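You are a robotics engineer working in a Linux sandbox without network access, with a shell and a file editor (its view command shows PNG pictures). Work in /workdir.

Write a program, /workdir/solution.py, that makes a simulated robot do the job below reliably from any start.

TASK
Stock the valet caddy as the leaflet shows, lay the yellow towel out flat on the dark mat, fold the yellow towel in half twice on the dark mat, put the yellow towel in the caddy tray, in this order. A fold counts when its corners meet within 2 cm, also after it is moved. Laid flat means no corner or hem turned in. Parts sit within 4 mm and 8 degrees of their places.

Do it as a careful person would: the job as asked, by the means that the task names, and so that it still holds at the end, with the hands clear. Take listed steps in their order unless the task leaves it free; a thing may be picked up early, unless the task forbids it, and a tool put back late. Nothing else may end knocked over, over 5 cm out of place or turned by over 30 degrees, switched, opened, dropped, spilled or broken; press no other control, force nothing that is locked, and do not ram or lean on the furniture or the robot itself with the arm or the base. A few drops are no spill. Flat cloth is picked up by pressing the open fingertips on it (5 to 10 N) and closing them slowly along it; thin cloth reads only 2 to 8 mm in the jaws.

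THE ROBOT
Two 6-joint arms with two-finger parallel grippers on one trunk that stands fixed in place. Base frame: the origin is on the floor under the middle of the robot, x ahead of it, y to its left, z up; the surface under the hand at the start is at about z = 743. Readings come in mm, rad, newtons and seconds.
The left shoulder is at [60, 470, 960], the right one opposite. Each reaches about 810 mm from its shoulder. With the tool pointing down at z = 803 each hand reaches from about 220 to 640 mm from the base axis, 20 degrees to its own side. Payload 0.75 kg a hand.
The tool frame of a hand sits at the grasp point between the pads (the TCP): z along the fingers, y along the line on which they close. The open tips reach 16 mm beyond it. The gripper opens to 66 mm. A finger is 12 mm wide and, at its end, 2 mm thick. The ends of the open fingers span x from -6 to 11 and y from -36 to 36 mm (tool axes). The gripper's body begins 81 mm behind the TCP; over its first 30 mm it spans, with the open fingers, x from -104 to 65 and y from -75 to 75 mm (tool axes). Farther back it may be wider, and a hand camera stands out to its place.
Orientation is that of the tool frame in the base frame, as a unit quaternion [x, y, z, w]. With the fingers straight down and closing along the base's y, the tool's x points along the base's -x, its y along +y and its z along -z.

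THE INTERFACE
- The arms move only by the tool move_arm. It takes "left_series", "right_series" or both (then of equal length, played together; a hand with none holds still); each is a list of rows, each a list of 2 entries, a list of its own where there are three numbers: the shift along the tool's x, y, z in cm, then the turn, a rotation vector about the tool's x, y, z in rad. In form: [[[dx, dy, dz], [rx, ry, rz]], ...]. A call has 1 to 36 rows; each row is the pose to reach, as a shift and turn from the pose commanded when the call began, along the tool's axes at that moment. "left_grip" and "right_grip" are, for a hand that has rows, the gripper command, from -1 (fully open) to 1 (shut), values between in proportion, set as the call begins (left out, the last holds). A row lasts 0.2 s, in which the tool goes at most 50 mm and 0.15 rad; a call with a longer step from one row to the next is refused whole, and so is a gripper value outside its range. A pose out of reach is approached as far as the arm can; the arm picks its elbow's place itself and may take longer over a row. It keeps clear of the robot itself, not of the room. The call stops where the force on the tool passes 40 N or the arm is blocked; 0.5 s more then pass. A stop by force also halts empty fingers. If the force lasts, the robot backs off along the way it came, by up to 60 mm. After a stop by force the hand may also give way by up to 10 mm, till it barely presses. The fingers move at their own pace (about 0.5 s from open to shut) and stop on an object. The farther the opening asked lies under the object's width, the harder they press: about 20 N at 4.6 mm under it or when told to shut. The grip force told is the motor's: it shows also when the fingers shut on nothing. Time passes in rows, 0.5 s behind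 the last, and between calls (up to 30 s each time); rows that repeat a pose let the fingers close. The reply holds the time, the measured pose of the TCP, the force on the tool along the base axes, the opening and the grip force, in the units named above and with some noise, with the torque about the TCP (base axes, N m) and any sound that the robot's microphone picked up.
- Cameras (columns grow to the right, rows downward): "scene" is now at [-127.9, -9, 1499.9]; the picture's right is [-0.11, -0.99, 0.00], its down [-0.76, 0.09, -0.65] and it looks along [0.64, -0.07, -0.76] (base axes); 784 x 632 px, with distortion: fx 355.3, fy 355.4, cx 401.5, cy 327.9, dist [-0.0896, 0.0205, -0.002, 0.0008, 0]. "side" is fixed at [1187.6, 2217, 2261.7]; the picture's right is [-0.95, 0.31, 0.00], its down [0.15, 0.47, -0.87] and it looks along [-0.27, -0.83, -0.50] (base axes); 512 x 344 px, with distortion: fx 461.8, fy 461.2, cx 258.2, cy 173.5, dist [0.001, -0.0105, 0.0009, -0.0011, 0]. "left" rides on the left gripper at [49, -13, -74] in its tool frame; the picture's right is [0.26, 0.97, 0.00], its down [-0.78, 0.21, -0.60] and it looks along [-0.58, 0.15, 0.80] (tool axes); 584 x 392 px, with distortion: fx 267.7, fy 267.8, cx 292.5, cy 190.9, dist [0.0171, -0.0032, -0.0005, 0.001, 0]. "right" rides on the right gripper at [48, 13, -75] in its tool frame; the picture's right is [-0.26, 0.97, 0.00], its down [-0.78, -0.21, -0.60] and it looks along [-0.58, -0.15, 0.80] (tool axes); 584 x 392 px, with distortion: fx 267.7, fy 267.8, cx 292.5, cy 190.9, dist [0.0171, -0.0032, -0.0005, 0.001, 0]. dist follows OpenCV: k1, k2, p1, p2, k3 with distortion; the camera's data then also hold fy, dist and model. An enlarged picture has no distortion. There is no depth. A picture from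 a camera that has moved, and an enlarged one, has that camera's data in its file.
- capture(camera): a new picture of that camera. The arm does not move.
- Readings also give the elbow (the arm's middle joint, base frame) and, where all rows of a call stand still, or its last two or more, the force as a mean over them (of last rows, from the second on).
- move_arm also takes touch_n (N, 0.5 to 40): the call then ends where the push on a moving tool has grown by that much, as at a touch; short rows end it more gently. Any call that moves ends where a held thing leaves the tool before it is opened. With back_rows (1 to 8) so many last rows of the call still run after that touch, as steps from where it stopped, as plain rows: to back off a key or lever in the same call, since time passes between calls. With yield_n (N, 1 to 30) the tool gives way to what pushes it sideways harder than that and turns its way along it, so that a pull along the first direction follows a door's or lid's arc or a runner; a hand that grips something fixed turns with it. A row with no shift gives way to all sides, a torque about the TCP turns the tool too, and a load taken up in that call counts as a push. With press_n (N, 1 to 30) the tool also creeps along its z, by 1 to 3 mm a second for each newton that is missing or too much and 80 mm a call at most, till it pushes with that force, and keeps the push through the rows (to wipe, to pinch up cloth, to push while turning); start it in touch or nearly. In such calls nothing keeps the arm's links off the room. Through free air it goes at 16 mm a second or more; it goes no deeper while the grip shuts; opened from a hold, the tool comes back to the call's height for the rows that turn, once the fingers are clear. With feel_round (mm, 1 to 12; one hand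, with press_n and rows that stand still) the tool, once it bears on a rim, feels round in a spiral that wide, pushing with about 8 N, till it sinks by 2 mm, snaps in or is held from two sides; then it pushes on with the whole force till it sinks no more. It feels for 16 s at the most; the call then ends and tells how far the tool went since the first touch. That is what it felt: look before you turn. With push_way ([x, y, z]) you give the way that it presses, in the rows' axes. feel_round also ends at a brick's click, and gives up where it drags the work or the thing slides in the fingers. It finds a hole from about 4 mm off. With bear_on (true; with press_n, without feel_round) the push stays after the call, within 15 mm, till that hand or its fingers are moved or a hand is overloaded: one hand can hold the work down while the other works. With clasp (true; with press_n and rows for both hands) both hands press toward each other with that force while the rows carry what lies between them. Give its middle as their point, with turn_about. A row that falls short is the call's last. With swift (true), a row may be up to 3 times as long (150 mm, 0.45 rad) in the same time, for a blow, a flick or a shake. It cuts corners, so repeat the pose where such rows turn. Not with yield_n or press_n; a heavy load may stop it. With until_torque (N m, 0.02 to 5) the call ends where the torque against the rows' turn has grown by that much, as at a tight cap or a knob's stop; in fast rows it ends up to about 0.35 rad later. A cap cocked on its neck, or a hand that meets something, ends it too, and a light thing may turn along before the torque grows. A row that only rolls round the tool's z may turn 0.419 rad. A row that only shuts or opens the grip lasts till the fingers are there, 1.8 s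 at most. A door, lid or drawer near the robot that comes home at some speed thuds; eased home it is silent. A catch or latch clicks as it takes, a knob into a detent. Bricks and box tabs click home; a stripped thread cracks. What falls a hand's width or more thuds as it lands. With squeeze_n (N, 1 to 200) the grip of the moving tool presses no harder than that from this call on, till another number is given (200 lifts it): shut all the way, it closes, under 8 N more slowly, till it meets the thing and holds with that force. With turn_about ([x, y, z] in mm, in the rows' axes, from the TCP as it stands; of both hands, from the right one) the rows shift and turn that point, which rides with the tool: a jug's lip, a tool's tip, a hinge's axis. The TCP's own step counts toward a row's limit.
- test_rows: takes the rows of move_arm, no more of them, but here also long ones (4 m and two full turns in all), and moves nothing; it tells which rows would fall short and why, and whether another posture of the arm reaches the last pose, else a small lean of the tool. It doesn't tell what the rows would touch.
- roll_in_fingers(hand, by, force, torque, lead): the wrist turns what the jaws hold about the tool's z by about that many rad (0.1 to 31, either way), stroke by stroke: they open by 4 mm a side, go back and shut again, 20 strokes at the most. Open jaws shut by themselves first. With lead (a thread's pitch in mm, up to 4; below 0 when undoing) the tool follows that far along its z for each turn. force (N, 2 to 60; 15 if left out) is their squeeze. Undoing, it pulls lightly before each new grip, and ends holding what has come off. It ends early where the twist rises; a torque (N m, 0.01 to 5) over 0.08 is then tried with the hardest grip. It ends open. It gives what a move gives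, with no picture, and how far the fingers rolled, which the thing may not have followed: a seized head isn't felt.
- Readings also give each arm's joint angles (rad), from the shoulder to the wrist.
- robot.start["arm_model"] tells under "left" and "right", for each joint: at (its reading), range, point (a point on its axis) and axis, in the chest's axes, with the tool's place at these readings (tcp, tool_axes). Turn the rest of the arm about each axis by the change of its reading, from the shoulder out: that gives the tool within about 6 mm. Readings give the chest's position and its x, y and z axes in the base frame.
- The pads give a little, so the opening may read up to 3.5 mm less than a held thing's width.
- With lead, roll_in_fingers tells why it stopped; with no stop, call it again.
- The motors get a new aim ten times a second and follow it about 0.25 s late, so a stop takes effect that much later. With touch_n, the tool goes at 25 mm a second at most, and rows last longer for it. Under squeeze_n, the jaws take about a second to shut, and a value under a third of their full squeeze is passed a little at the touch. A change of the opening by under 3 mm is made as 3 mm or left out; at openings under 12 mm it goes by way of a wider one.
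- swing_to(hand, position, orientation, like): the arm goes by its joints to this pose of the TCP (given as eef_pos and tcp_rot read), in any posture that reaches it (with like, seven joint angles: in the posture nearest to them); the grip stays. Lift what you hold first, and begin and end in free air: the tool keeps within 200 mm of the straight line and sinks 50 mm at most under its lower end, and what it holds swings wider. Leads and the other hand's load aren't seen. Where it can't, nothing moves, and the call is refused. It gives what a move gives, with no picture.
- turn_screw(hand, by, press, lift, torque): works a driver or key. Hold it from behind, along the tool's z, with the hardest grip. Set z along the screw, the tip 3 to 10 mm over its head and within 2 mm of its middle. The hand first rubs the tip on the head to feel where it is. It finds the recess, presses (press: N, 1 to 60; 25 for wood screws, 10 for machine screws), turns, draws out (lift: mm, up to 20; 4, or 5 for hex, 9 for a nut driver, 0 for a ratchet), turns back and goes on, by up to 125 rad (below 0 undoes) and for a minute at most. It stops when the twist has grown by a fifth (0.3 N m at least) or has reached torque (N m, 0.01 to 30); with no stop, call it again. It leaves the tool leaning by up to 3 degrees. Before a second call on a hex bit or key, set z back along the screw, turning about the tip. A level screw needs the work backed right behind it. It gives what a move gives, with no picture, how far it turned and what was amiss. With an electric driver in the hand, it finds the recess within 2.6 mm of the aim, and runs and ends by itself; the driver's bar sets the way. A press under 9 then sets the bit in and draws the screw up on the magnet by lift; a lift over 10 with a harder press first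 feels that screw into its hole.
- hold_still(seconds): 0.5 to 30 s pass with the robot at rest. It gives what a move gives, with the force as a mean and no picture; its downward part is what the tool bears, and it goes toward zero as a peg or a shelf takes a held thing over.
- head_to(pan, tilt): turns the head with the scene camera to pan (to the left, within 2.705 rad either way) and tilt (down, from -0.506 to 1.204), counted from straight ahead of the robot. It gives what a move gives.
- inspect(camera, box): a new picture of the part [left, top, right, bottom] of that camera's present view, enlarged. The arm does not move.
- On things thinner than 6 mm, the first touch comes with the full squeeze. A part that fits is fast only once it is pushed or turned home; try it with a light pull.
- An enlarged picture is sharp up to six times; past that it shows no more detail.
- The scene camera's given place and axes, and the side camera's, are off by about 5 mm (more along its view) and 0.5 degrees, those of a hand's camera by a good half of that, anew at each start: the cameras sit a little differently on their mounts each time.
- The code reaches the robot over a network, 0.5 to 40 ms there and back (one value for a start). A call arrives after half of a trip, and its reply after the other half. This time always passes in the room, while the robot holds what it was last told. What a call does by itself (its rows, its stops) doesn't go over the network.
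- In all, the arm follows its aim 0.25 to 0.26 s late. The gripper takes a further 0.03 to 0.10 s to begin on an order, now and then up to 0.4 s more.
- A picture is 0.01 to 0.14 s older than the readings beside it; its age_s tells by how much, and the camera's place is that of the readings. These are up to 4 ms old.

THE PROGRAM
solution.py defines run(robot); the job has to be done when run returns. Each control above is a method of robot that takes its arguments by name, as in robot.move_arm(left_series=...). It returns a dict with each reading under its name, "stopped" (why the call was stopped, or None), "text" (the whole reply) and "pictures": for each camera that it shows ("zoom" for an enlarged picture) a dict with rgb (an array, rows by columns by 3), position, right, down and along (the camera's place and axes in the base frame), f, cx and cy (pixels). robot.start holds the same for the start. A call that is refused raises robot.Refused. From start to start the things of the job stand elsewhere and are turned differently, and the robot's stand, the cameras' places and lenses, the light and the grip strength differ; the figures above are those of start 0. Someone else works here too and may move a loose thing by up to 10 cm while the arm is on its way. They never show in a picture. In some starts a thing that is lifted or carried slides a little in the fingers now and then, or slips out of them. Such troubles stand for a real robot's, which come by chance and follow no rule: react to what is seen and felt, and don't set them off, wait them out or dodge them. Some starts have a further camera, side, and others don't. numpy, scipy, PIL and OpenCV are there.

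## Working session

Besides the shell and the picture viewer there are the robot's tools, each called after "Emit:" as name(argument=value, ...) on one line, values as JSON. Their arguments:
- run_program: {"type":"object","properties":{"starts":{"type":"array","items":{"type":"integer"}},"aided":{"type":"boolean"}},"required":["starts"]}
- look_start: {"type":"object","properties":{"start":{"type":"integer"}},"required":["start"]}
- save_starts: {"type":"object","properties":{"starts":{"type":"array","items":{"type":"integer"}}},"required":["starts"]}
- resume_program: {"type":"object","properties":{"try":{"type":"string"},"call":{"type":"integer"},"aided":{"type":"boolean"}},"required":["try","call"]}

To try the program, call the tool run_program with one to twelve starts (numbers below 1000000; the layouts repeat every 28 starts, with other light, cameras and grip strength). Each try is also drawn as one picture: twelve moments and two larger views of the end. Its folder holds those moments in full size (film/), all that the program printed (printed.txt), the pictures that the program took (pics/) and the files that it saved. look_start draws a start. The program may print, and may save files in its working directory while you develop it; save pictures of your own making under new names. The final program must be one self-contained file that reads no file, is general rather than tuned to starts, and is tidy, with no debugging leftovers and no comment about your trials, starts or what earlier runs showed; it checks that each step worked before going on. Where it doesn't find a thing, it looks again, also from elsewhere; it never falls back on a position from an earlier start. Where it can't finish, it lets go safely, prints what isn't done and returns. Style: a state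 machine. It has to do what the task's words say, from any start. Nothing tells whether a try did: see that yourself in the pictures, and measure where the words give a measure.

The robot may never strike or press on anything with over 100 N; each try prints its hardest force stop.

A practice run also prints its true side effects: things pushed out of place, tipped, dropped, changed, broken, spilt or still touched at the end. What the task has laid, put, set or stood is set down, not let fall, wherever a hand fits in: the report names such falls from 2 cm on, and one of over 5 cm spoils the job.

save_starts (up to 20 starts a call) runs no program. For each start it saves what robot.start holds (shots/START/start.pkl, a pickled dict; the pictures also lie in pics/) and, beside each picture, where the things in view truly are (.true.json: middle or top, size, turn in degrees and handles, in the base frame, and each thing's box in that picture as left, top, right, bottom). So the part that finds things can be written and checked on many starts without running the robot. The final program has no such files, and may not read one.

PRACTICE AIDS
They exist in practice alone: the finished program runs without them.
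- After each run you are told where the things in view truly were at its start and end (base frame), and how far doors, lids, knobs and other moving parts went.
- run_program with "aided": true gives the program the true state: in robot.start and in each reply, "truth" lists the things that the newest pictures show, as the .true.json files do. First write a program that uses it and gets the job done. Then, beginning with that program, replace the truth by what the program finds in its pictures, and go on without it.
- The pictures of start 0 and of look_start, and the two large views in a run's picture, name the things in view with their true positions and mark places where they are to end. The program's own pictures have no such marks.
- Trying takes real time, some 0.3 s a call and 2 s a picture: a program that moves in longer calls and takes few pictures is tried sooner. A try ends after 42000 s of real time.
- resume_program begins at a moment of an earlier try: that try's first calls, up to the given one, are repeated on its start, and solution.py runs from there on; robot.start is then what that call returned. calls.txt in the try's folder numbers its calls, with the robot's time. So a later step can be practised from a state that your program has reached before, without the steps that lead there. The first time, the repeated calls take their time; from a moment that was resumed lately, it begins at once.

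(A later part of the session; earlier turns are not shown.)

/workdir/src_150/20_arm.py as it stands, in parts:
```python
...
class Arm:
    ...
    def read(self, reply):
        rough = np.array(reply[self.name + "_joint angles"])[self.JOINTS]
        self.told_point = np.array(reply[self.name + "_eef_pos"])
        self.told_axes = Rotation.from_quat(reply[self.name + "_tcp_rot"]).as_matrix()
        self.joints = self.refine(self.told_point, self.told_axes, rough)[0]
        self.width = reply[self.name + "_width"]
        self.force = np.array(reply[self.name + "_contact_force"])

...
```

```bash
cd /workdir/dev; python3 t3.py 146 148 150; cat t21.py; python3 t21.py 146 148 150
```

```text
146_start477 r2.4 l2.4 z3,4=5,9 far(3,-19) >(1,-18) rough 144/145 F2 1,-11 -55,-126 -5,3 z14 tray 131/131 tidied 130/130 DONE
146_start480 r3.3 l10.4 z3,4=24,14 far(-5,6) >(-2,4) rough 26/30 F2 0,5 7,-2 4,-7 z18 tray 17/23 tidied 13/20 DONE
146_start481 r2.5 l1.9 z3,4=28,14 far(-12,16) >(2,7) rough 23/25 F2 4,10 0,2 -3,-6 z13 tray 46/46 tidied 49/49 DONE
146_start482 r5.0 l0.0 l2.0 z3,4=16,9 far(-3,3) >(-3,1) rough 24/28 F2 -4,6 2,2 0,-1 z15 tray 13/17 tidied 7/12 DONE
146_start486 r2.8 l2.1 z3,4=24,11 far(-20,9) >(-7,2) rough 15/21 F2 -4,8 0,17 4,6 z12 tray 40/40 tidied 9/14 DONE
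146_start492 r2.3 l0.0 l2.3 z3,4=24,21 far(-5,28) >(11,21) even
146_start495 r3.1 l0.0 l0.0 l3.6 z3,4=22,21 far(2,-2) >(2,-2) rough 21/28 F2 3,5 0,2 7,-4 z19 tray 5/18 tidied 9/19 DONE
146_start501 r2.4 l2.2 z3,4=23,19 far(-12,7) >(-12,6) rough 15/16 F2 -13,9 -1,20 -4,19 z8 tray 14/14 tidied 15/16 DONE
148_start507 r3.2 l0.0 l0.0 l0.0 end
148_start508 r2.9 l2.9 z3,4=27,20 far(-2,8) >(10,3) rough 24/27 F2 12,7 -2,6 -9,-3 z13 tray 32/34 seen
148_start511 r2.4 l2.0 z3,4=22,9 far(-10,9) >(-8,6) rough 26/27 F2 -7,13 -2,0 -14,-2 z9 tray 24/24 tidied 15/16 DONE
148_start517 r3.1 l1.8 z3,4=27,15 far(-1,2) >(3,-2) rough 23/25 F2 5,0 2,1 0,-17 z10 tray 33/34 tidied 18/20 DONE
148_start523 r2.6 l2.6 z3,4=21,16 far(15,19) >(1,10) rough 16/17 F2 -1,11 2,9 -7,14 z7 tray 6/8 tidied 14/15 DONE
148_start525 r2.7 l0.0 l2.7 z3,4=31,8 far(2,4) >(6,-1) rough 21/27 F2 8,1 7,4 7,-6 z18 tray 22/27 tidied 16/22 DONE
148_start530 r5.3 l10.3 z3,4=11,10 far(0,-1) >(0,-2) rough 23/30 F2 4,-1 6,2 -2,-1 z17 tray 9/17 tidied 12/19 DONE
150_start532 r2.6 l1.7 z3,4=15,19 far(5,1) >(13,-7) rough 24/25 F2 11,-3 13,-3 20,-17 z8 tray 26/27 tidied 15/21 DONE
150_start533 r2.0 l1.9 z3,4=10,25 far(-8,5) >(-8,6) rough 140/140 F2 -7,9 -51,-126 -9,1 z11 tray 141/143 tidied 143/145 DONE
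150_start534 r4.0 l1.4 z3,4=9,6 far(-3,4) >(-3,3) rough 17/28 F2 -1,1 -2,6 -3,6 z18 tray 46/47 tidied 20/26 DONE
150_start536 r2.3 l10.1 z3,4=36,33 far(0,0) >(-1,0) rough 3/10 F2 1,4 6,8 6,7 z7 tray 8/11 tidied 6/10 DONE
150_start537 r2.2 l1.8 z3,4=15,12 far(-2,5) >(24,-15) rough 51/52 F2 26,-12 26,-13 17,-45 z14 tray 44/46 tidied 43/43 DONE
150_start538 r3.1 l1.9 z3,4=21,11 far(-3,2) >(-3,2) rough 12/14 F2 -3,6 -3,3 -12,6 z7 tray 43/44 tidied 5/6 DONE
150_start539 r1.7 l3.1 z3,4=17,6 far(0,14) >(0,11) rough 28/29 F2 2,12 10,-10 -5,-1 z4 tray 27/31 tidied 34/46 DONE
150_start540 r1.7 l2.2 z3,4=29,10 far(-2,14) >(-1,11) rough 31/34 F2 -1,14 7,2 -14,-6 z13 tray 29/32 tidied 33/35 DONE
150_start541 r3.0 l2.5 z3,4=20,8 far(-23,18) >(-21,16) rough 23/27 F2 -20,16 1,7 -5,8 z16 tray 22/25 tidied 30/35 DONE
150_start542 r2.5 l1.6 z3,4=33,12 far(-8,6) >(-3,3) rough 16/16 F2 0,7 3,6 7,0 z7 tray 18/18 tidied 22/22 DONE
150_start543 r2.1 l1.9 z3,4=23,11 far(9,9) >(33,-9) even
import glob,re,numpy as np,sys
for n in sys.argv[1:]:
  for r in sorted(glob.glob(f'/workdir/runs/{n}_start*')):
    row=None
    for l in open(r+'/log.txt'):
        if 'TOWEL before' in l:
            B=np.array(eval(re.search(r'\[\[.*?\]\]',l)[0])); d=B[:,:2]-B[:,:2].mean(0); I=[int((d@w).argmax()) for w in ([1,-1],[-1,-1],[-1,1],[1,1])]
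            B=B[I]; s=lambda a,b:np.linalg.norm(B[a]-B[b])
            row=[r[-12:].replace('_start',':'),'left%d right%d near%d far%d'%(s(2,3),s(0,1),s(1,2),s(0,3))]
        if row is None: continue
        if 'ERR shut' in l: row.append(l.split()[-1])
        m=re.search(r'TOWEL (hung|turned|swept|matched) (\[\[.*?\]\])',l)
        if m:
            C=np.array(eval(m[2]))[I]; f=lambda v:'%d,%d'%(-v[1],v[0])
            if m[1]=='hung': row.append('hung n(%s,z%d) f(%s,z%d)'%(f(C[2]-C[3]),C[2,2]-C[3,2],f(C[1]-C[0]),C[1,2]-C[0,2]))
            elif m[1]=='turned': row.append('laid n(%s) f(%s)'%(f(C[2]-C[3]),f(C[1]-C[0]))); row.append('')
            else: row[-1]=m[1]+' n(%s) f(%s)'%(f(C[2]-C[3]),f(C[1]-C[0]))
        if '== FOLD_AGAIN' in l or 'TROUBLE' in l: print(*row); row=None
146:477 left314 right309 near318 far315 [6.40,2.00] hung n(6,74,z26) f(30,-11,z-4) laid n(-1,94) f(7,-21) swept n(4,98) f(3,-19)
146:479 left304 right306 near317 far315 [3.20,2.10] hung n(8,-14,z14) f(24,-3,z-21) laid n(9,-6) f(31,-7) matched n(-14,-14) f(31,-14)
146:480 left313 right312 near317 far315 [2.20,1.90] hung n(18,6,z10) f(12,6,z1) laid n(24,-8) f(7,3) swept n(6,-1) f(-5,6)
146:481 left313 right311 near315 far314 [1.70,2.10] hung n(44,28,z12) f(14,16,z9) laid n(18,30) f(4,13) swept n(-3,12) f(-12,15)
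146:482 left316 right317 near317 far315 [2.00,1.70] hung n(11,18,z8) f(29,-8,z-2) laid n(7,2) f(14,0) matched n(1,5) f(-3,3)
146:486 left317 right316 near318 far316 [7.30,1.80] hung n(25,-7,z40) f(2,1,z-2) laid n(-40,-16) f(18,-15) matched n(3,7) f(-22,9)
146:489 left315 right302 near316 far308 [2.10,1.80] hung n(30,2,z35) f(20,-16,z27) laid n(-30,-5) f(-27,-14) 
146:492 left314 right314 near318 far313 [3.40,2.10] hung n(20,32,z2) f(2,11,z-6) laid n(11,5) f(9,20) swept n(9,7) f(-5,28)
146:495 left316 right307 near318 far314 [1.90,1.90] hung n(33,8,z10) f(12,0,z-1) laid n(26,-9) f(4,-2) swept n(12,-8) f(2,-2)
146:496 left302 right315 near318 far316 [5.70,10.70] hung n(18,-1,z2) f(10,13,z1) laid n(29,4) f(7,18) matched n(-5,6) f(15,16)
146:501 left312 right315 near318 far313 [3.70,2.00] hung n(32,30,z-11) f(1,1,z-5) laid n(12,0) f(14,2) matched n(2,9) f(-14,9)
148:507 left313 right316 near317 far312 [2.20,1.90] hung n(16,-14,z8) f(10,13,z3) laid n(2,-5) f(11,2) swept n(5,3) f(-3,7)
148:508 left309 right307 near303 far308 [1.90,1.90] hung n(21,7,z17) f(21,9,z-7) laid n(7,10) f(9,5) swept n(4,11) f(0,9)
148:511 left316 right318 near318 far314 [2.00,2.00] hung n(15,-1,z11) f(9,11,z4) laid n(12,7) f(2,7) swept n(9,12) f(-10,9)
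148:517 left315 right315 near318 far310 [2.00,2.00] hung n(14,-10,z12) f(23,7,z1) laid n(-2,-4) f(8,2) swept n(0,0) f(-1,2)
148:523 left312 right300 near317 far310 [2.00,2.30] hung n(11,6,z-1) f(20,16,z-10) laid n(12,7) f(24,18) swept n(10,14) f(15,19)
148:525 left299 right293 near317 far306 [2.20,2.10] hung n(18,-15,z-4) f(11,9,z-1) laid n(17,-11) f(14,-2) swept n(19,-2) f(2,4)
148:530 left313 right313 near317 far310 [2.30,2.30] hung n(14,4,z6) f(27,4,z3) laid n(7,0) f(4,2) swept n(7,2) f(0,-1)
150:532 left309 right315 near315 far310 [5.00,2.30] hung n(17,0,z5) f(18,-3,z4) laid n(4,0) f(4,0) swept n(2,1) f(5,1)
150:533 left309 right317 near313 far308 [2.80,8.50] hung n(32,11,z-2) f(5,12,z-14) laid n(49,36) f(20,1) matched n(20,33) f(-8,5)
150:534 left318 right306 near318 far308 [2.20,2.20] hung n(20,0,z30) f(22,0,z-7) laid n(-24,-4) f(7,-5) swept n(4,3) f(-3,4)
150:536 left314 right317 near303 far316 [2.10,2.10] hung n(21,19,z4) f(11,11,z4) laid n(20,-2) f(4,1) swept n(17,10) f(0,0)
150:537 left310 right305 near316 far315 [2.00,7.40] hung n(21,7,z9) f(15,6,z0) laid n(-1,-3) f(7,5) swept n(1,1) f(-5,6)
150:538 left311 right316 near318 far315 [5.10,2.00] hung n(4,-6,z2) f(24,9,z1) laid n(17,4) f(6,4) swept n(7,8) f(0,5)
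150:539 left307 right308 near318 far317 [2.20,2.50] hung n(-1,5,z5) f(5,12,z4) laid n(13,12) f(1,12) swept n(12,18) f(1,14)
150:540 left313 right317 near318 far313 [2.20,8.90] hung n(17,1,z10) f(18,6,z17) laid n(10,11) f(-18,11) swept n(11,16) f(-2,14)
150:541 left310 right317 near318 far312 [6.30,2.10] hung n(25,-9,z2) f(14,3,z0) laid n(9,-4) f(14,8) matched n(8,16) f(-23,18)
150:542 left311 right301 near316 far313 [2.10,2.10] hung n(0,-12,z14) f(13,-2,z0) laid n(-1,-5) f(7,0) swept n(4,2) f(-8,6)
150:543 left316 right309 near312 far307 [3.10,2.10] hung n(1,7,z1) f(12,13,z-3) laid n(8,8) f(18,11) swept n(6,8) f(9,9)
```

```bash
cd /workdir/dev; cat t7.py | head -30; python3 t7.py 146 148 150 | cut -c1-260
```

```text
"""t7.py RUN.. : tray sweeps: u,v,z of layers 2..4 from layer 1"""
import sys,glob,re,pickle,math,numpy as np
for n in sys.argv[1:]:
  for r in sorted(glob.glob(f'/workdir/runs/{n}*')):
    on=False
    for l in open(r+'/log.txt'):
        g=lambda:np.array(eval(re.search(r'\[\[.*?\]\]',l)[0]))
        if 'TOWEL before' in l:
            B=g(); d=B[:,:2]-B[:,:2].mean(0); I=[int((d@w).argmax()) for w in ([1,-1],[-1,-1],[-1,1],[1,1])]
        if '] LAID' in l: q=int(l.split('LAID')[1].split()[0])
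        if '] == ' in l: on='CHECK_TRAY' in l or 'TIDY' in l
        if not on: continue
        m=re.search(r'TOWEL (\w+)',l)
        if m and m[1]!='patting':
            y=pickle.load(open(r+'/job.pkl','rb'))['caddy'][1]+q*math.pi/2; R=np.array([[math.cos(y),math.sin(y)],[-math.sin(y),math.cos(y)]]); C=g()[I]; P=(C[:,:2]-C[0,:2])@R.T; D=C[:,None]-C[None]
            print(r[-12:] if m[1]=='tray' else ' '*12,m[1].ljust(24),' '.join(('%d,%d,%d'%(*p.round(),c[2]-745)).ljust(11) for p,c in zip(P[1:],C[1:])),'%d/%d'%(np.linalg.norm(D[...,:2],axis=-1).max().round(),np.linalg.norm(D,axis=-1).max().round()))
            if m[1]=='tidied': on=False
        if 'SWEEP' in l:
            L=np.array([[int(x) for x in t] for t in re.findall(r'L\d\((-?\d+),(-?\d+),z(-?\d+)',l)])
            if len(L)==4: print(' '*12,('end ' if 'end' in l else '    ')+' '.join('%d,%d'%tuple(np.round(eval(x))[::-1]) for x in re.findall(r'(\[-?[\d.]+,-?[\d.]+\])',l)[0:3:2]).ljust(20),' '.join(('%d,%d,%d'%(*(p-L[0])[1::-1],p[2]-2)).ljust(11) for p in L[1:]),'L1',L[0][1::-1])
146_start477 tray                     9,-18,1     -58,-118,14 0,-5,14     131/132
                 0,0 0,0              11,-17,5    -41,-125,14 -2,-8,20    L1 [52 42]
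                 -10,10 -6,1          4,-10,2     -41,-121,12 -11,5,14    L1 [62 32]
                 -11,19 -6,10         3,0,2       -40,-113,10 -12,15,14   L1 [63 23]
             end -10,16               3,0,2       -39,-113,10 -12,10,18   L1 [62 26]
             tidied                   4,0,2       -54,-108,9  -9,14,14    130/130
146_start480 tray                     -2,-2,2     -1,-10,4    3,-17,16    17/23
                 0,0 0,0              -3,-2,2     -1,-10,5    -1,-18,18   L1 [41 41]
                 -7,6 -5,0            -6,1,2      -7,-4,4     -7,-12,19   L1 [47 35]
                 -13,12 -5,1          -13,6,1     -14,1,3     -14,-6,19   L1 [54 29]
                 -8,17 -4,4           -7,11,0     -7,5,4      -8,-2,19    L1 [48 24]
             end -8,19                -7,11,0     -7,7,4      -8,0,19     L1 [48 22]
             tidied                   -7,11,1     -6,7,3      -4,-1,17    13/20
146_start481 tray                     39,25,0     43,16,2     35,11,12    46/46
                 0,0 0,0              46,21,0     48,11,2     36,5,10     L1 [-4 18]
                 -8,5 -6,2            43,22,0     41,16,3     28,10,11    L1 [ 4 13]
                 -15,9 -9,5           41,24,0     32,21,2     20,15,10    L1 [12  8]
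             end -11,8                41,24,0     35,21,3     24,15,10    L1 [7 9]
             tidied                   40,28,0     36,24,2     27,19,10    49/49
146_start482 tray                     5,-5,4      8,-7,10     8,-10,12    13/18
                 0,0 0,0              5,-5,6      8,-9,14     8,-13,16    L1 [29 48]
                 -9,2 -6,0            1,-4,4      3,-9,12     -1,-14,17   L1 [38 46]
                 -19,4 -7,-1          -7,-4,6     -6,-8,11    -11,-14,15  L1 [47 45]
                 -8,5 -6,0            -3,-1,7     -2,-5,11    -3,-8,15    L1 [37 43]
                 -11,8 -7,2           -5,1,6      -3,-2,12    -6,-8,19    L1 [40 40]
                 -9,13 -7,6           -3,7,6      0,2,13      -3,-3,18    L1 [37 35]
             end -10,8                -4,5,5      -3,-1,12    -3,-7,16    L1 [39 40]
             tidied                   -3,5,5      -2,1,10     -2,-2,12    7/12
146_start486 tray                     22,-25,0    26,-17,6    27,-30,10   40/41
                 0,0 0,0              23,-24,0    26,-18,7    27,-31,14   L1 [10 59]
                 -7,3 -6,-1           21,-23,0    23,-17,8    22,-28,11   L1 [17 56]
                 -14,6 -12,-2         14,-21,1    15,-14,10   14,-25,14   L1 [24 53]
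                 -21,9 -19,-2         9,-17,1     9,-9,10     8,-21,14    L1 [30 49]
                 -28,13 -20,1         3,-15,2     1,-6,10     0,-18,14    L1 [37 46]
                 -23,16 -21,3         5,-11,2     4,-3,10     4,-14,14    L1 [32 43]
             end -26,15               3,-11,2     3,-2,10     2,-14,14    L1 [35 43]
             tidied                   -1,-7,2     -3,3,10     -2,-7,13    9/15
146_start495 tray                     -2,4,2      -1,1,3      1,-1,18     6/18
                 0,0 0,0              -2,4,2      -1,1,3      -1,-4,21    L1 [36 52]
                 -5,6 -2,4            -4,8,4      -5,6,5      -6,2,21     L1 [41 45]
             end -4,7                 -5,8,4      -5,6,5      -5,2,21     L1 [40 46]
             tidied                   -5,8,2      -4,5,3      -5,3,19     9/20
146_start501 tray                     -4,3,1      10,4,2      6,7,8       14/14
                 0,0 0,0              -3,3,4      11,5,10     5,8,13      L1 [32 36]
                 -10,4 -8,3           -3,4,3      1,8,9       -8,11,12    L1 [43 33]
                 -21,8 -8,7           -10,7,1     -7,12,7     -17,16,10   L1 [51 29]
             end -12,4                -7,6,2      -4,9,12     -12,11,13   L1 [45 32]
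             tidied                   -5,6,2      2,12,4      -5,14,8     15/16
148_start508 tray                     1,0,6       17,-15,0    16,-28,13   32/35
                 0,0 0,0              3,1,2       19,-15,0    19,-28,7    L1 [27 36]
                 -7,6 -5,3            2,1,0       14,-14,7    10,-20,12   L1 [34 30]
                 -13,7 -12,3          2,2,0       9,-9,11     1,-18,13    L1 [40 29]
                 -20,7 -18,4          1,2,0       2,-7,13     -7,-15,13   L1 [47 29]
                 -26,7 -24,4          0,2,0       -4,-4,11    -13,-13,11  L1 [54 29]
148_start511 tray                     1,6,1       9,-17,3     1,-15,7     25/25
                 0,0 0,0              1,6,1       9,-17,4     1,-15,8     L1 [45 27]
                 -7,3 -1,0            1,6,1       7,-15,5     -7,-10,6    L1 [52 24]
                 -5,6 0,0             1,6,1       8,-14,4     -6,-8,6     L1 [50 21]
                 -4,12 1,1            1,7,1       9,-9,4      -4,-4,6     L1 [49 15]
                 -4,16 1,2            1,8,0       8,-5,4      -5,1,7      L1 [50 11]
                 -4,19 1,5            1,12,0      8,-1,3      -5,4,7      L1 [49  8]
             end -4,17                0,12,0      7,-2,3      -6,3,7      L1 [50 10]
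             tidied                   0,12,0      8,-2,3      -3,1,6      16/16
148_start517 tray                     9,-2,0      8,-17,10    5,-33,10    33/35
                 0,0 0,0              9,-1,0      9,-17,12    7,-33,11    L1 [37 44]
                 -6,3 0,0             9,-1,0      4,-16,13    -2,-30,13   L1 [44 41]
                 -4,8 0,0             9,-1,1      6,-10,12    2,-24,13    L1 [41 36]
                 -2,12 1,1            9,0,1       5,-6,13     2,-20,12    L1 [40 32]
                 -2,17 1,5            11,3,1      7,-2,13     4,-15,13    L1 [39 27]
             end -4,14                10,3,0      7,-2,12     2,-17,11    L1 [41 30]
             tidied                   10,2,0      8,-4,10     3,-15,9     19/21
148_start523 tray                     -1,-3,2     1,-3,3      -5,0,7      7/9
                 0,0 0,0              -1,-3,3     1,-2,5      -5,0,8      L1 [36 50]
                 -7,10 -1,7           -2,0,3      -5,6,5      -12,10,9    L1 [42 40]
             end -4,9                 -3,0,2      -6,6,5      -12,10,8    L1 [41 41]
             tidied                   -3,1,1      -5,6,1      -11,10,4    15/15
148_start525 tray                     6,0,1       1,-6,8      11,-20,16   22/28
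                 0,0 0,0              6,-1,2      -1,-7,10    6,-22,17    L1 [35 42]
                 -6,4 -1,0            6,-1,2      -5,-5,8     0,-16,16    L1 [41 38]
                 -5,10 -1,2           6,1,1       -4,0,7      0,-11,17    L1 [40 33]
                 -4,14 0,6            8,4,1       -3,4,7      2,-8,16     L1 [39 29]
             end -5,9                 8,4,1       -2,3,7      -1,-11,16   L1 [40 34]
             tidied                   6,6,1       -3,3,7      3,-10,16    16/22
148_start530 tray                     3,2,2       1,2,11      -6,-1,16    9/17
                 0,0 0,0              3,2,2       2,2,12      -6,-4,17    L1 [43 40]
                 -6,5 -2,3            2,2,2       -1,5,12     -10,0,18    L1 [49 35]
                 -5,11 -2,8           2,7,1       -2,10,13    -11,5,19    L1 [49 29]
             end -4,6                 2,7,1       -1,7,13     -10,3,18    L1 [47 34]
             tidied                   2,8,1       -2,10,11    -10,6,16    12/20
150_start532 tray                     5,0,0       8,-3,17     18,-19,7    27/27
                 0,0 0,0              5,0,0       7,-3,17     17,-17,9    L1 [27 44]
                 -11,10 -11,8         1,5,1       0,6,16      5,-6,9      L1 [36 34]
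                 -20,9 -17,8          -2,7,0      -6,6,16     -4,-7,10    L1 [46 35]
                 -30,10 -18,8         -4,7,0      -18,7,17    -14,-7,12   L1 [56 35]
             end -20,7                -3,7,0      -14,7,19    -10,-5,13   L1 [45 37]
             tidied                   -3,8,0      -12,9,17    -5,-3,12    15/21
150_start533 tray                     53,15,0     22,-123,23  57,-4,13    142/144
                 0,0 0,0              57,15,0     25,-121,23  55,1,8      L1 [ 1 28]
                 -8,7 -4,5            50,22,0     25,-119,22  46,8,8      L1 [ 9 21]
             end -6,6                 51,22,0     26,-120,22  47,8,7      L1 [ 6 23]
             tidied                   55,18,0     23,-122,22  53,3,7      144/145
150_start534 tray                     31,-14,0    34,-21,11   37,-28,11   46/48
                 0,0 0,0              31,-16,0    33,-23,12   35,-30,11   L1 [ 8 63]
                 -8,5 -1,0            31,-16,0    33,-22,12   27,-26,13   L1 [17 58]
                 -3,8 0,0             32,-16,0    33,-22,12   31,-23,13   L1 [12 54]
                 -1,13 1,0            32,-15,0    34,-20,11   34,-20,13   L1 [10 50]
                 -2,16 0,1            33,-16,0    34,-17,11   34,-17,13   L1 [10 48]
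                 -2,21 0,1            33,-17,0    34,-13,12   34,-14,14   L1 [10 43]
                 -2,25 0,1            33,-15,0    34,-8,11    34,-8,13    L1 [10 39]
                 -1,29 0,1            33,-13,0    34,-5,11    35,-5,13    L1 [10 35]
                 0,0 0,0              32,-7,0     34,-2,12    35,-3,14    L1 [ 9 64]
                 -10,6 -8,-1          25,-3,0     27,-2,13    25,-1,18    L1 [20 58]
                 -21,12 -15,-1        19,-1,0     20,-1,14    17,-2,19    L1 [30 52]
                 -16,17 -13,-3        19,0,0      20,-1,14    18,-2,19    L1 [26 47]
                 -16,23 -14,-4        19,0,0      20,-1,14    18,-2,19    L1 [26 41]
             end -17,26               19,0,0      20,-1,14    18,-2,19    L1 [26 37]
             tidied                   19,0,0      20,-1,14    18,-2,19    20/26
150_start536 tray                     1,1,1       6,1,3       9,-1,7      9/11
                 0,0 0,0              1,1,1       7,1,3       8,-1,11     L1 [32 39]
                 -10,5 -8,4           0,1,1       -2,5,2      -3,3,14     L1 [42 34]
                 -20,4 -8,3           -1,1,1      -12,4,4     -13,3,12    L1 [52 35]
             end -11,3                0,2,1       -5,5,3      -6,2,14     L1 [43 35]
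             tidied                   0,1,1       -3,6,2      -2,4,9      6/10
150_start537 tray                     39,3,0      31,-7,11    20,-37,13   45/47
                 0,0 0,0              36,12,0     30,-3,13    23,-29,9    L1 [ 2 28]
                 -5,4 0,0             37,12,0     27,-3,16    18,-25,9    L1 [ 6 25]
                 1,8 0,0              38,12,2     32,-1,20    26,-21,5    L1 [-1 20]
                 0,12 -1,1            39,11,1     33,5,14     25,-18,5    L1 [ 0 17]
                 -1,15 -1,3           39,10,0     31,6,15     23,-17,5    L1 [ 1 15]
             end -1,15                39,10,0     31,6,15     23,-17,5    L1 [ 1 15]
             tidied                   44,3,0      37,2,14     25,-22,9    44/44
150_start538 tray                     12,-22,2    16,-28,4    20,-39,8    44/45
                 0,0 0,0              13,-21,3    17,-27,4    21,-38,8    L1 [41 41]
                 -8,4 -6,0            13,-21,3    15,-26,4    13,-30,7    L1 [49 37]
                 -16,7 -12,-2         5,-15,2     6,-19,4     4,-23,7     L1 [58 34]
                 -14,11 -12,-1        6,-14,2     7,-18,4     7,-21,7     L1 [55 30]
                 0,0 0,0              6,-13,2     7,-16,4     7,-19,7     L1 [43 52]
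                 -8,3 -3,0            2,-12,3     3,-13,5     -1,-14,7    L1 [50 49]
                 -4,6 -3,0            3,-8,2      4,-10,4     2,-9,6      L1 [46 45]
                 -4,12 -3,0           2,-4,3      5,-5,4      1,-4,6      L1 [46 40]
                 -3,15 -2,2           2,-1,2      5,-2,4      1,-1,5      L1 [46 37]
                 -3,20 -2,4           2,0,2       5,0,4       2,0,6       L1 [46 32]
             end -4,19                3,0,2       6,0,3       3,0,5       L1 [46 33]
             tidied                   2,0,2       5,0,3       2,0,5       5/6
150_start539 tray                     -25,7,18    -9,-15,2    -20,-17,6   28/32
                 0,0 0,0              -24,10,18   -10,-14,2   -22,-13,5   L1 [47 35]
                 -7,4 0,0             -26,10,18   -15,-12,3   -30,-9,5    L1 [55 31]
                 -2,7 1,0             -26,10,18   -13,-11,3   -27,-7,8    L1 [50 28]
                 -2,10 1,0            -25,9,18    -13,-11,2   -26,-6,10   L1 [49 26]
                 -1,13 1,-1           -24,10,18   -13,-7,3    -25,-1,12   L1 [48 22]
                 -1,16 1,0            -26,12,20   -12,-5,3    -25,2,11    L1 [48 19]
                 -1,21 2,0            -27,12,22   -12,-1,3    -25,7,10    L1 [48 14]
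                 -1,25 2,-1           -26,10,21   -12,3,3     -24,9,11    L1 [48 10]
                 0,0 0,0              -30,10,28   -13,9,5     -29,9,19    L1 [45 33]
                 -9,2 0,-1            -31,10,28   -16,8,6     -35,7,22    L1 [54 31]
                 0,6 1,-3             -32,11,30   -15,8,7     -33,9,22    L1 [45 28]
                 -2,8 0,-3            -32,11,30   -16,9,6     -33,10,22   L1 [48 25]
             end -1,13                -32,12,30   -16,8,6     -33,9,23    L1 [47 21]
             tidied                   -33,9,31    -17,6,6     -34,6,23    34/46
150_start540 tray                     -2,1,1      -1,-5,4     -25,-15,14  30/33
                 0,0 0,0              -2,1,2      -1,-5,5     -31,-14,13  L1 [39 44]
                 -9,6 -3,0            -1,0,1      -3,-5,4     -38,-10,15  L1 [46 39]
                 -3,12 1,1            -1,0,1      1,-1,3      -34,-2,14   L1 [42 32]
                 -4,18 1,5            -1,1,1      1,4,4       -36,2,15    L1 [43 27]
             end -4,16                -1,0,1      1,4,5       -32,2,11    L1 [42 29]
             tidied                   -1,2,1      1,5,2       -32,4,14    34/36
150_start541 tray                     -15,17,1    -6,3,5      -20,6,15    23/26
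                 0,0 0,0              -17,16,0    -6,2,7      -21,2,17    L1 [41 34]
                 -7,3 0,0             -16,16,2    -9,2,10     -27,4,19    L1 [47 31]
                 -2,6 0,0             -16,15,7    -8,4,10     -25,9,18    L1 [42 28]
                 -2,10 1,0            -17,14,7    -9,4,10     -26,7,23    L1 [43 25]
                 -1,14 1,0            -17,15,5    -8,6,11     -25,11,25   L1 [42 21]
                 -2,18 2,1            -17,17,1    -7,9,9      -27,16,25   L1 [43 17]
                 -1,22 2,5            -17,19,4    -7,11,9     -25,21,24   L1 [42 13]
             end -1,18                -17,20,2    -7,11,7     -24,19,19   L1 [42 17]
             tidied                   -15,20,0    -4,11,4     -22,22,18   31/35
150_start542 tray                     -16,-4,3    -4,-5,4     -1,-15,4    19/19
                 0,0 0,0              -17,2,3     -3,-2,7     -2,-14,8    L1 [40 41]
                 -8,3 -3,0            -23,5,2     -9,2,6      -8,-10,7    L1 [47 38]
                 -5,7 -2,1            -22,5,2     -7,4,8      -5,-7,7     L1 [44 34]
                 -5,10 -2,4           -21,5,1     -7,3,16     -4,-5,12    L1 [43 31]
             end -4,11                -20,5,0     -7,3,18     -4,-4,13    L1 [42 30]
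             tidied                   -22,2,0     -8,3,17     -5,-4,12    22/22
```

```bash
cd /workdir/dev; cat t9.py; python3 t9.py 146 148 150 | cut -c1-200 | head -230
```

```text
"""sweeps of the first fold: spot:edge(truth under-top) ... end"""
import sys,glob,re,numpy as np
for n in sys.argv[1:]:
  for r in sorted(glob.glob(f'/workdir/runs/{n}*')):
    try: L=open(r+'/log.txt').read().split('\n')
    except OSError: continue
    S=[]
    for l in L:
        m=re.search(r'SWEEP \[(-?[\d.]+)\] reach \[([\d.]+)\] edge \[(-?[\d.]+)\]',l); T={int(a):int(b) for a,b in re.findall(r'L(\d)\((-?\d+),z',l)}; Z=re.findall(r',z(\d+)',l)
        d=(T[1]-T[2]) if 1 in T and 2 in T else (T[4]-T[3]) if 3 in T and 4 in T else 99
        if '] == ' in l: S=[]
        if m: S.append('%.0f:%.0f(%d)'%(float(m[1]),float(m[3]),d))
        elif 'SWEEP end' in l and S:
            print(r[-12:-9],r[-3:],'F' if 1 in T else 'N','end %3d z%s |'%(d,'/'.join(Z)),' '.join(S)); S=[]
146 477 N end  -4 z6/1 | 0:0(1) -11:-6(-3)
146 477 F end  -1 z1/2 | 0:0(-7) -8:-4(1)
146 479 N end   9 z7/1 | 0:0(-11) -13:-12(0) -25:-18(11)
146 480 N end   1 z16/1 | 0:0(-18) -9:-7(-3) -18:-6(5)
146 480 F end   7 z1/2 | 0:0(-8) -8:-7(2) -16:-7(12)
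146 481 N end   2 z8/1 | 0:0(-20) -8:-7(-13) -15:-15(-5) -22:-19(4) -30:-19(12)
146 481 F end  15 z2/4 | 0:0(-5) -9:-8(3) -16:-8(14)
146 482 N end   1 z5/3 | 0:0(-10) -7:-7(-3) -14:-9(4)
146 482 F end   2 z1/12 | 0:0(-14) -5:-5(-8) -12:-8(3) -19:-8(7)
146 486 N end   4 z1/1 | 0:0(39) -11:-0(50) 5:0(32) 8:0(30) 12:1(26) 15:1(23) 0:0(17) -12:-1(28) 4:-0(13) 8:-1(10) 11:-1(6) 15:0(1) 19:1(-2) 0:0(-4) -6:-6(2) -12:-8(9)
146 486 F end   8 z3/3 | 0:0(-21) -8:-7(-15) -16:-15(-2) -23:-18(9)
146 492 N end   3 z4/1 | 0:0(-6) -11:-6(6)
146 492 F end   9 z4/1 | 0:0(-8) -9:-6(0) -15:-6(6)
146 495 N end -22 z11/1 | 0:0(-30) -7:-6(-25) -14:-10(-18) -20:-10(-11)
146 495 F end   0 z1/3 | 0:0(-3) -8:0(7) 2:1(-3) 6:3(-5)
146 496 N end   9 z26/3 | 0:0(-21) -8:-7(-28) -15:-14(-29) -22:-17(9)
146 501 N end   4 z9/1 | 0:0(-12) -7:-8(-3) -13:-14(4) -20:-14(11)
146 501 F end   3 z6/6 | 0:0(-15) -7:-8(-7) -12:-12(-2) -22:-12(-1)
148 507 N end   1 z7/1 | 0:0(-1) -11:-4(9)
148 507 F end   5 z1/2 | 0:0(-13) -8:-10(-2) -16:-11(3)
148 508 N end   0 z13/1 | 0:0(-1) -8:-3(6)
148 508 F end   2 z1/2 | 0:0(-7) -8:-7(0) -15:-6(8)
148 511 N end  -1 z3/1 | 0:0(-11) -11:-10(2) -20:-10(10)
148 511 F end  14 z1/1 | 0:0(0) -7:-4(11) -14:-4(23)
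148 517 N end   9 z3/1 | 0:0(3) -7:-4(11) -15:-5(17)
148 517 F end   5 z1/2 | 0:0(-9) -9:-8(1) -16:-9(7)
148 521 N end  -1 z7/3 | 0:0(10) -13:0(22) 3:0(9) 7:-0(6) 11:2(1) 15:6(-5)
148 521 F end   0 z1/11 | 0:0(-9) -7:-7(-5) -13:-7(3)
148 523 N end  -1 z3/1 | 0:0(-11) -13:-10(4) -24:-9(16)
148 523 F end  -7 z1/20 | 0:0(-28) -9:-7(-17) -16:-6(-8)
148 525 N end  -7 z11/1 | 0:0(-17) -11:-8(-7)
148 525 F end   0 z1/5 | 0:0(-11) -7:-7(-4) -15:-9(2)
148 530 N end   1 z4/1 | 0:0(-7) -9:-8(3) -18:-8(12)
148 530 F end   8 z1/2 | 0:0(-4) -7:-4(6) -13:-4(13)
148 531 N end -16 z7/1 | 0:0(-17) -9:-4(-12)
148 531 F end  -1 z1/2 | 0:0(-11) -8:-7(-1) -16:-7(6)
150 532 N end   4 z3/1 | 0:0(-7) -7:-4(-1) -12:-10(5) -19:-11(11)
150 532 F end  -5 z4/1 | 0:0(-4) -11:-5(-5)
150 533 N end -22 z6/1 | 0:0(-50) -10:-10(-40) -20:-19(-30) -29:-28(-20) -39:-29(-11)
150 533 F end   1 z4/5 | 0:0(-22) -6:-6(-15) -14:-14(-6) -21:-17(3) -27:-16(12)
150 534 N end   0 z4/1 | 0:0(22) -9:-0(29) 4:0(19) 8:0(16) 12:0(11) 16:0(6) 20:1(3) 24:5(-2)
150 534 F end   5 z1/11 | 0:0(-9) -10:-8(2) -20:-8(19)
150 536 N end -13 z25/1 | 0:0(-13) -8:-2(-3) 4:2(-14)
150 536 F end   3 z1/2 | 0:0(-4) -8:-5(4) -14:-4(8)
150 537 N end  15 z2/1 | 0:0(-3) -12:-10(9) -23:-9(18)
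150 537 F end   6 z1/8 | 0:0(-7) -8:-7(1) -17:-7(13)
150 538 N end  -3 z2/1 | 0:0(-17) -8:-6(-9) -16:-14(-2) -22:-14(5)
150 538 F end   2 z1/3 | 0:0(-4) -9:-3(6)
150 539 N end  -2 z3/1 | 0:0(-11) -13:-10(0) -24:-10(7)
150 539 F end  -2 z1/1 | 0:0(0) -9:-2(12) 1:-2(6) 7:2(-2)
150 540 N end  -2 z7/1 | 0:0(-8) -12:-5(6)
150 540 F end   2 z1/1 | 0:0(16) -7:-2(19) 1:-2(15) 8:-1(8) 12:-2(4) 15:0(1) 20:4(-3)
150 541 N end  -4 z6/1 | 0:0(-9) -9:-9(0) -18:-9(9)
150 541 F end  12 z1/2 | 0:0(-17) -8:-8(-7) -15:-14(2) -24:-18(9)
150 542 N end  -1 z2/1 | 0:0(1) -7:-2(10) 4:2(0)
150 542 F end   8 z1/5 | 0:0(-7) -8:-7(-1) -15:-9(9)
150 543 N end  -2 z2/1 | 0:0(-8) -12:-4(4)
150 543 F end  -4 z1/9 | 0:0(-17) -7:-6(-13) -13:-9(0)
```

```bash
cd /workdir/dev; cat > t22.py <<'E'
"""spring-back after the first-fold sweeps (positive: top recessed)"""
import sys,glob,re,numpy as np
rows=[]
for r in sorted(glob.glob('/workdir/runs/1[2-5]*_start*')):
    try: L=open(r+'/log.txt').read().split('\n')
    except OSError: continue
    I=None; cur=[]; on=False
    for l in L:
        if 'TOWEL before' in l:
            B=np.array(eval(re.search(r'\[\[.*?\]\]',l)[0])); d=B[:,:2]-B[:,:2].mean(0); I=[int((d@w).argmax()) for w in ([1,-1],[-1,-1],[-1,1],[1,1])]; cur=[]; mx=0
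        if I is None: continue
        m=re.search(r'SWEEP \[(-?[\d.]+)\] reach',l)
        if m: mx=max(mx,float(m[1])) if float(m[1]) else 0
        m=re.search(r'SWEEP end \[(-?[\d.]+)\] \[(-?[\d.]+)\]',l)
        if m:
            T={int(a):int(b) for a,b in re.findall(r'L(\d)\((-?\d+),z',l)}
            d=(T[1]-T[2]) if 1 in T and 2 in T else (T[4]-T[3]) if 3 in T and 4 in T else 99
            e=dict(run=r[-12:],end='F' if 1 in T else 'N',slack=mx-float(m[2]),seq=['end %d'%d]); cur.append(e); rows.append(e)
        m=re.search(r'TOWEL (swept|matched|held|pulled) (\[\[.*?\]\])',l)
        if m and cur:
            C=np.array(eval(m[2]))[I]
            for e in cur:
                if e['end']=='N' and m[1]=='pulled': continue
                v=(C[1]-C[0]) if e['end']=='F' else (C[2]-C[3]); e['seq'].append('%s %d'%(m[1][0],v[1]))
            if m[1]=='pulled': cur=[]
for end in 'NF':
    for e in sorted([e for e in rows if e['end']==end and e['slack']>float(sys.argv[1])],key=lambda e:e['slack']): print(e['run'],end,'slack %2.0f'%e['slack'],'  '.join(e['seq']))
E
python3 t22.py 5.5
```

```text
129_start349 N slack  6 end 1  s -6  s -9
148_start523 N slack  6 end -1  s -4  s -10  h -17
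150_start537 N slack  6 end 15  s 3  s -1  h -9
148_start511 N slack  6 end -1  s -5  s -9  h -9
146_start492 N slack  6 end 3  s -2  s -9  h -9
138_start455 N slack  6 end 3  s 0  s -1  m -1
138_start457 N slack  6 end -8  s -10  s -10  h -3
146_start477 N slack  6 end -4  s -4  s -4  h 0
150_start539 N slack  6 end -2  s -6  s -12  h -18
129_start345 N slack  6 end -1  s -4  s -10  m -9  h -13
138_start466 N slack  6 end -6  s -8  s -11  h -5
138_start471 N slack  7 end 4  s 0  s -2  m -1  h -12
150_start532 N slack  7 end 4  s -1  s -2  h -4
137_start426 N slack  7 end -1  s -6  s -10  h -10
137_start444 N slack  7 end -9  s -10  s -11  m -10  h -5
146_start480 N slack  7 end 1  s -6  s -6  h -8
138_start451 N slack  7 end 3  s 0  s -1  h 6
136_start393 N slack  8 end -10  s -16
129_start358 N slack  8 end -9  s -14  s -20  m -22  h -22
129_start352 N slack  8 end 3  s -2  s -6  h -5
146_start486 N slack  8 end 4  s 1  s -3  m -3  h -1
137_start425 N slack  8 end 0  s -3  m 2  s -1  h -5
129_start346 N slack  8 end 8  s 3  m 18
135_start375 N slack  8 end -5  s -6  m -2  s -2  m -5  h -5
137_start433 N slack  9 end 12  s 8  m 14  s 11  h 11
146_start482 N slack  9 end 1  s -4  m 3  s 0  m -1  h 1
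150_start538 N slack 10 end -3  s -10  m 2  s -7  h -5
146_start495 N slack 10 end -22  s -24  m -9  s -12  h 5
137_start421 N slack 12 end -7  s -12  m -9  s -13  h -9
146_start501 N slack 13 end 4  s -3  m 5  s 1  m -2  h -11
138_start463 N slack 15 end -10  s -16  m -13  s -14  m -17
138_start460 N slack 16 end -19  s -21  m -19  s -19  h -15
138_start450 N slack 16 end 27  s 23  m 31  s 30  h 10
146_start496 N slack 17 end 9  s -2  m 5
146_start479 N slack 18 end 9  s 6  m 14
146_start481 N slack 19 end 2  s -2  m 13  s 3  h 6
138_start463 N slack 23 end 12  s 12  m 30  s 30  m 30  h 27
135_start383 N slack 25 end -9  s -13  m 2
150_start533 N slack 25 end -22  s -25  m -20  s -20  m -20  h -31
129_start361 F slack  6 end -4  s -6  h -6  p -8
137_start436 F slack  6 end 5  s 5  h 5  p 5
136_start398 F slack  6 end -1  s -2  h -4  p -33
129_start352 F slack  6 end -1  s -3  h -3  p 5
138_start460 F slack  6 end 4  s 0  h 0  p 1
138_start466 F slack  6 end 1  s 0  h 0  p 2
148_start507 F slack  6 end 5  s 3
138_start460 F slack  6 end -3  s -4  h -4  p -4
137_start425 F slack  6 end 4  s 2  h 2  p 1
137_start433 F slack  6 end 4  s 1  h 1  p 1
138_start460 F slack  6 end 9  s 4  h 4  p 3
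146_start492 F slack  6 end 9  s 5  h 5  p -11
137_start421 F slack  7 end 4  s 2  h 2  p 1
129_start355 F slack  7 end 8  s 4  h 4  p 0
146_start480 F slack  7 end 7  s 5  h 5  p 2
129_start349 F slack  7 end 7  s 4
137_start430 F slack  8 end -2  s -2  h -2  p -2
146_start481 F slack  8 end 15  s 12  h 12  p -2
138_start463 F slack  8 end -1  s -5  m 7  h 7  p 6
146_start482 F slack  8 end 2  s -3  m 3  h 3  p 3
129_start345 F slack  8 end -7  s -10  m -8  h -8  p 9
138_start471 F slack  8 end 3  s -1  m 9  h 9  p 7
129_start358 F slack  9 end 17  s 14  m 24  h 24  p 21
146_start501 F slack 12 end 3  s -2  m 14  h 12  p 12
137_start444 F slack 12 end 3  s 4  m 9  h 10  p 9
150_start533 F slack 13 end 1  s -6  m 8  h 8  p 8
135_start375 F slack 14 end -45  s -43  m -29  h -28  p -2
150_start541 F slack 14 end 12  s 8  m 23  h 23  p 21
138_start455 F slack 17 end -1  s 0  m 9
146_start486 F slack 18 end 8  s 3  m 22  h 20  p 7
129_start345 F slack 22 end -40  s -48  m -40
138_start463 F slack 23 end -27  s -31  m -20
135_start367 F slack 34 end -17  s -22  m -6
```

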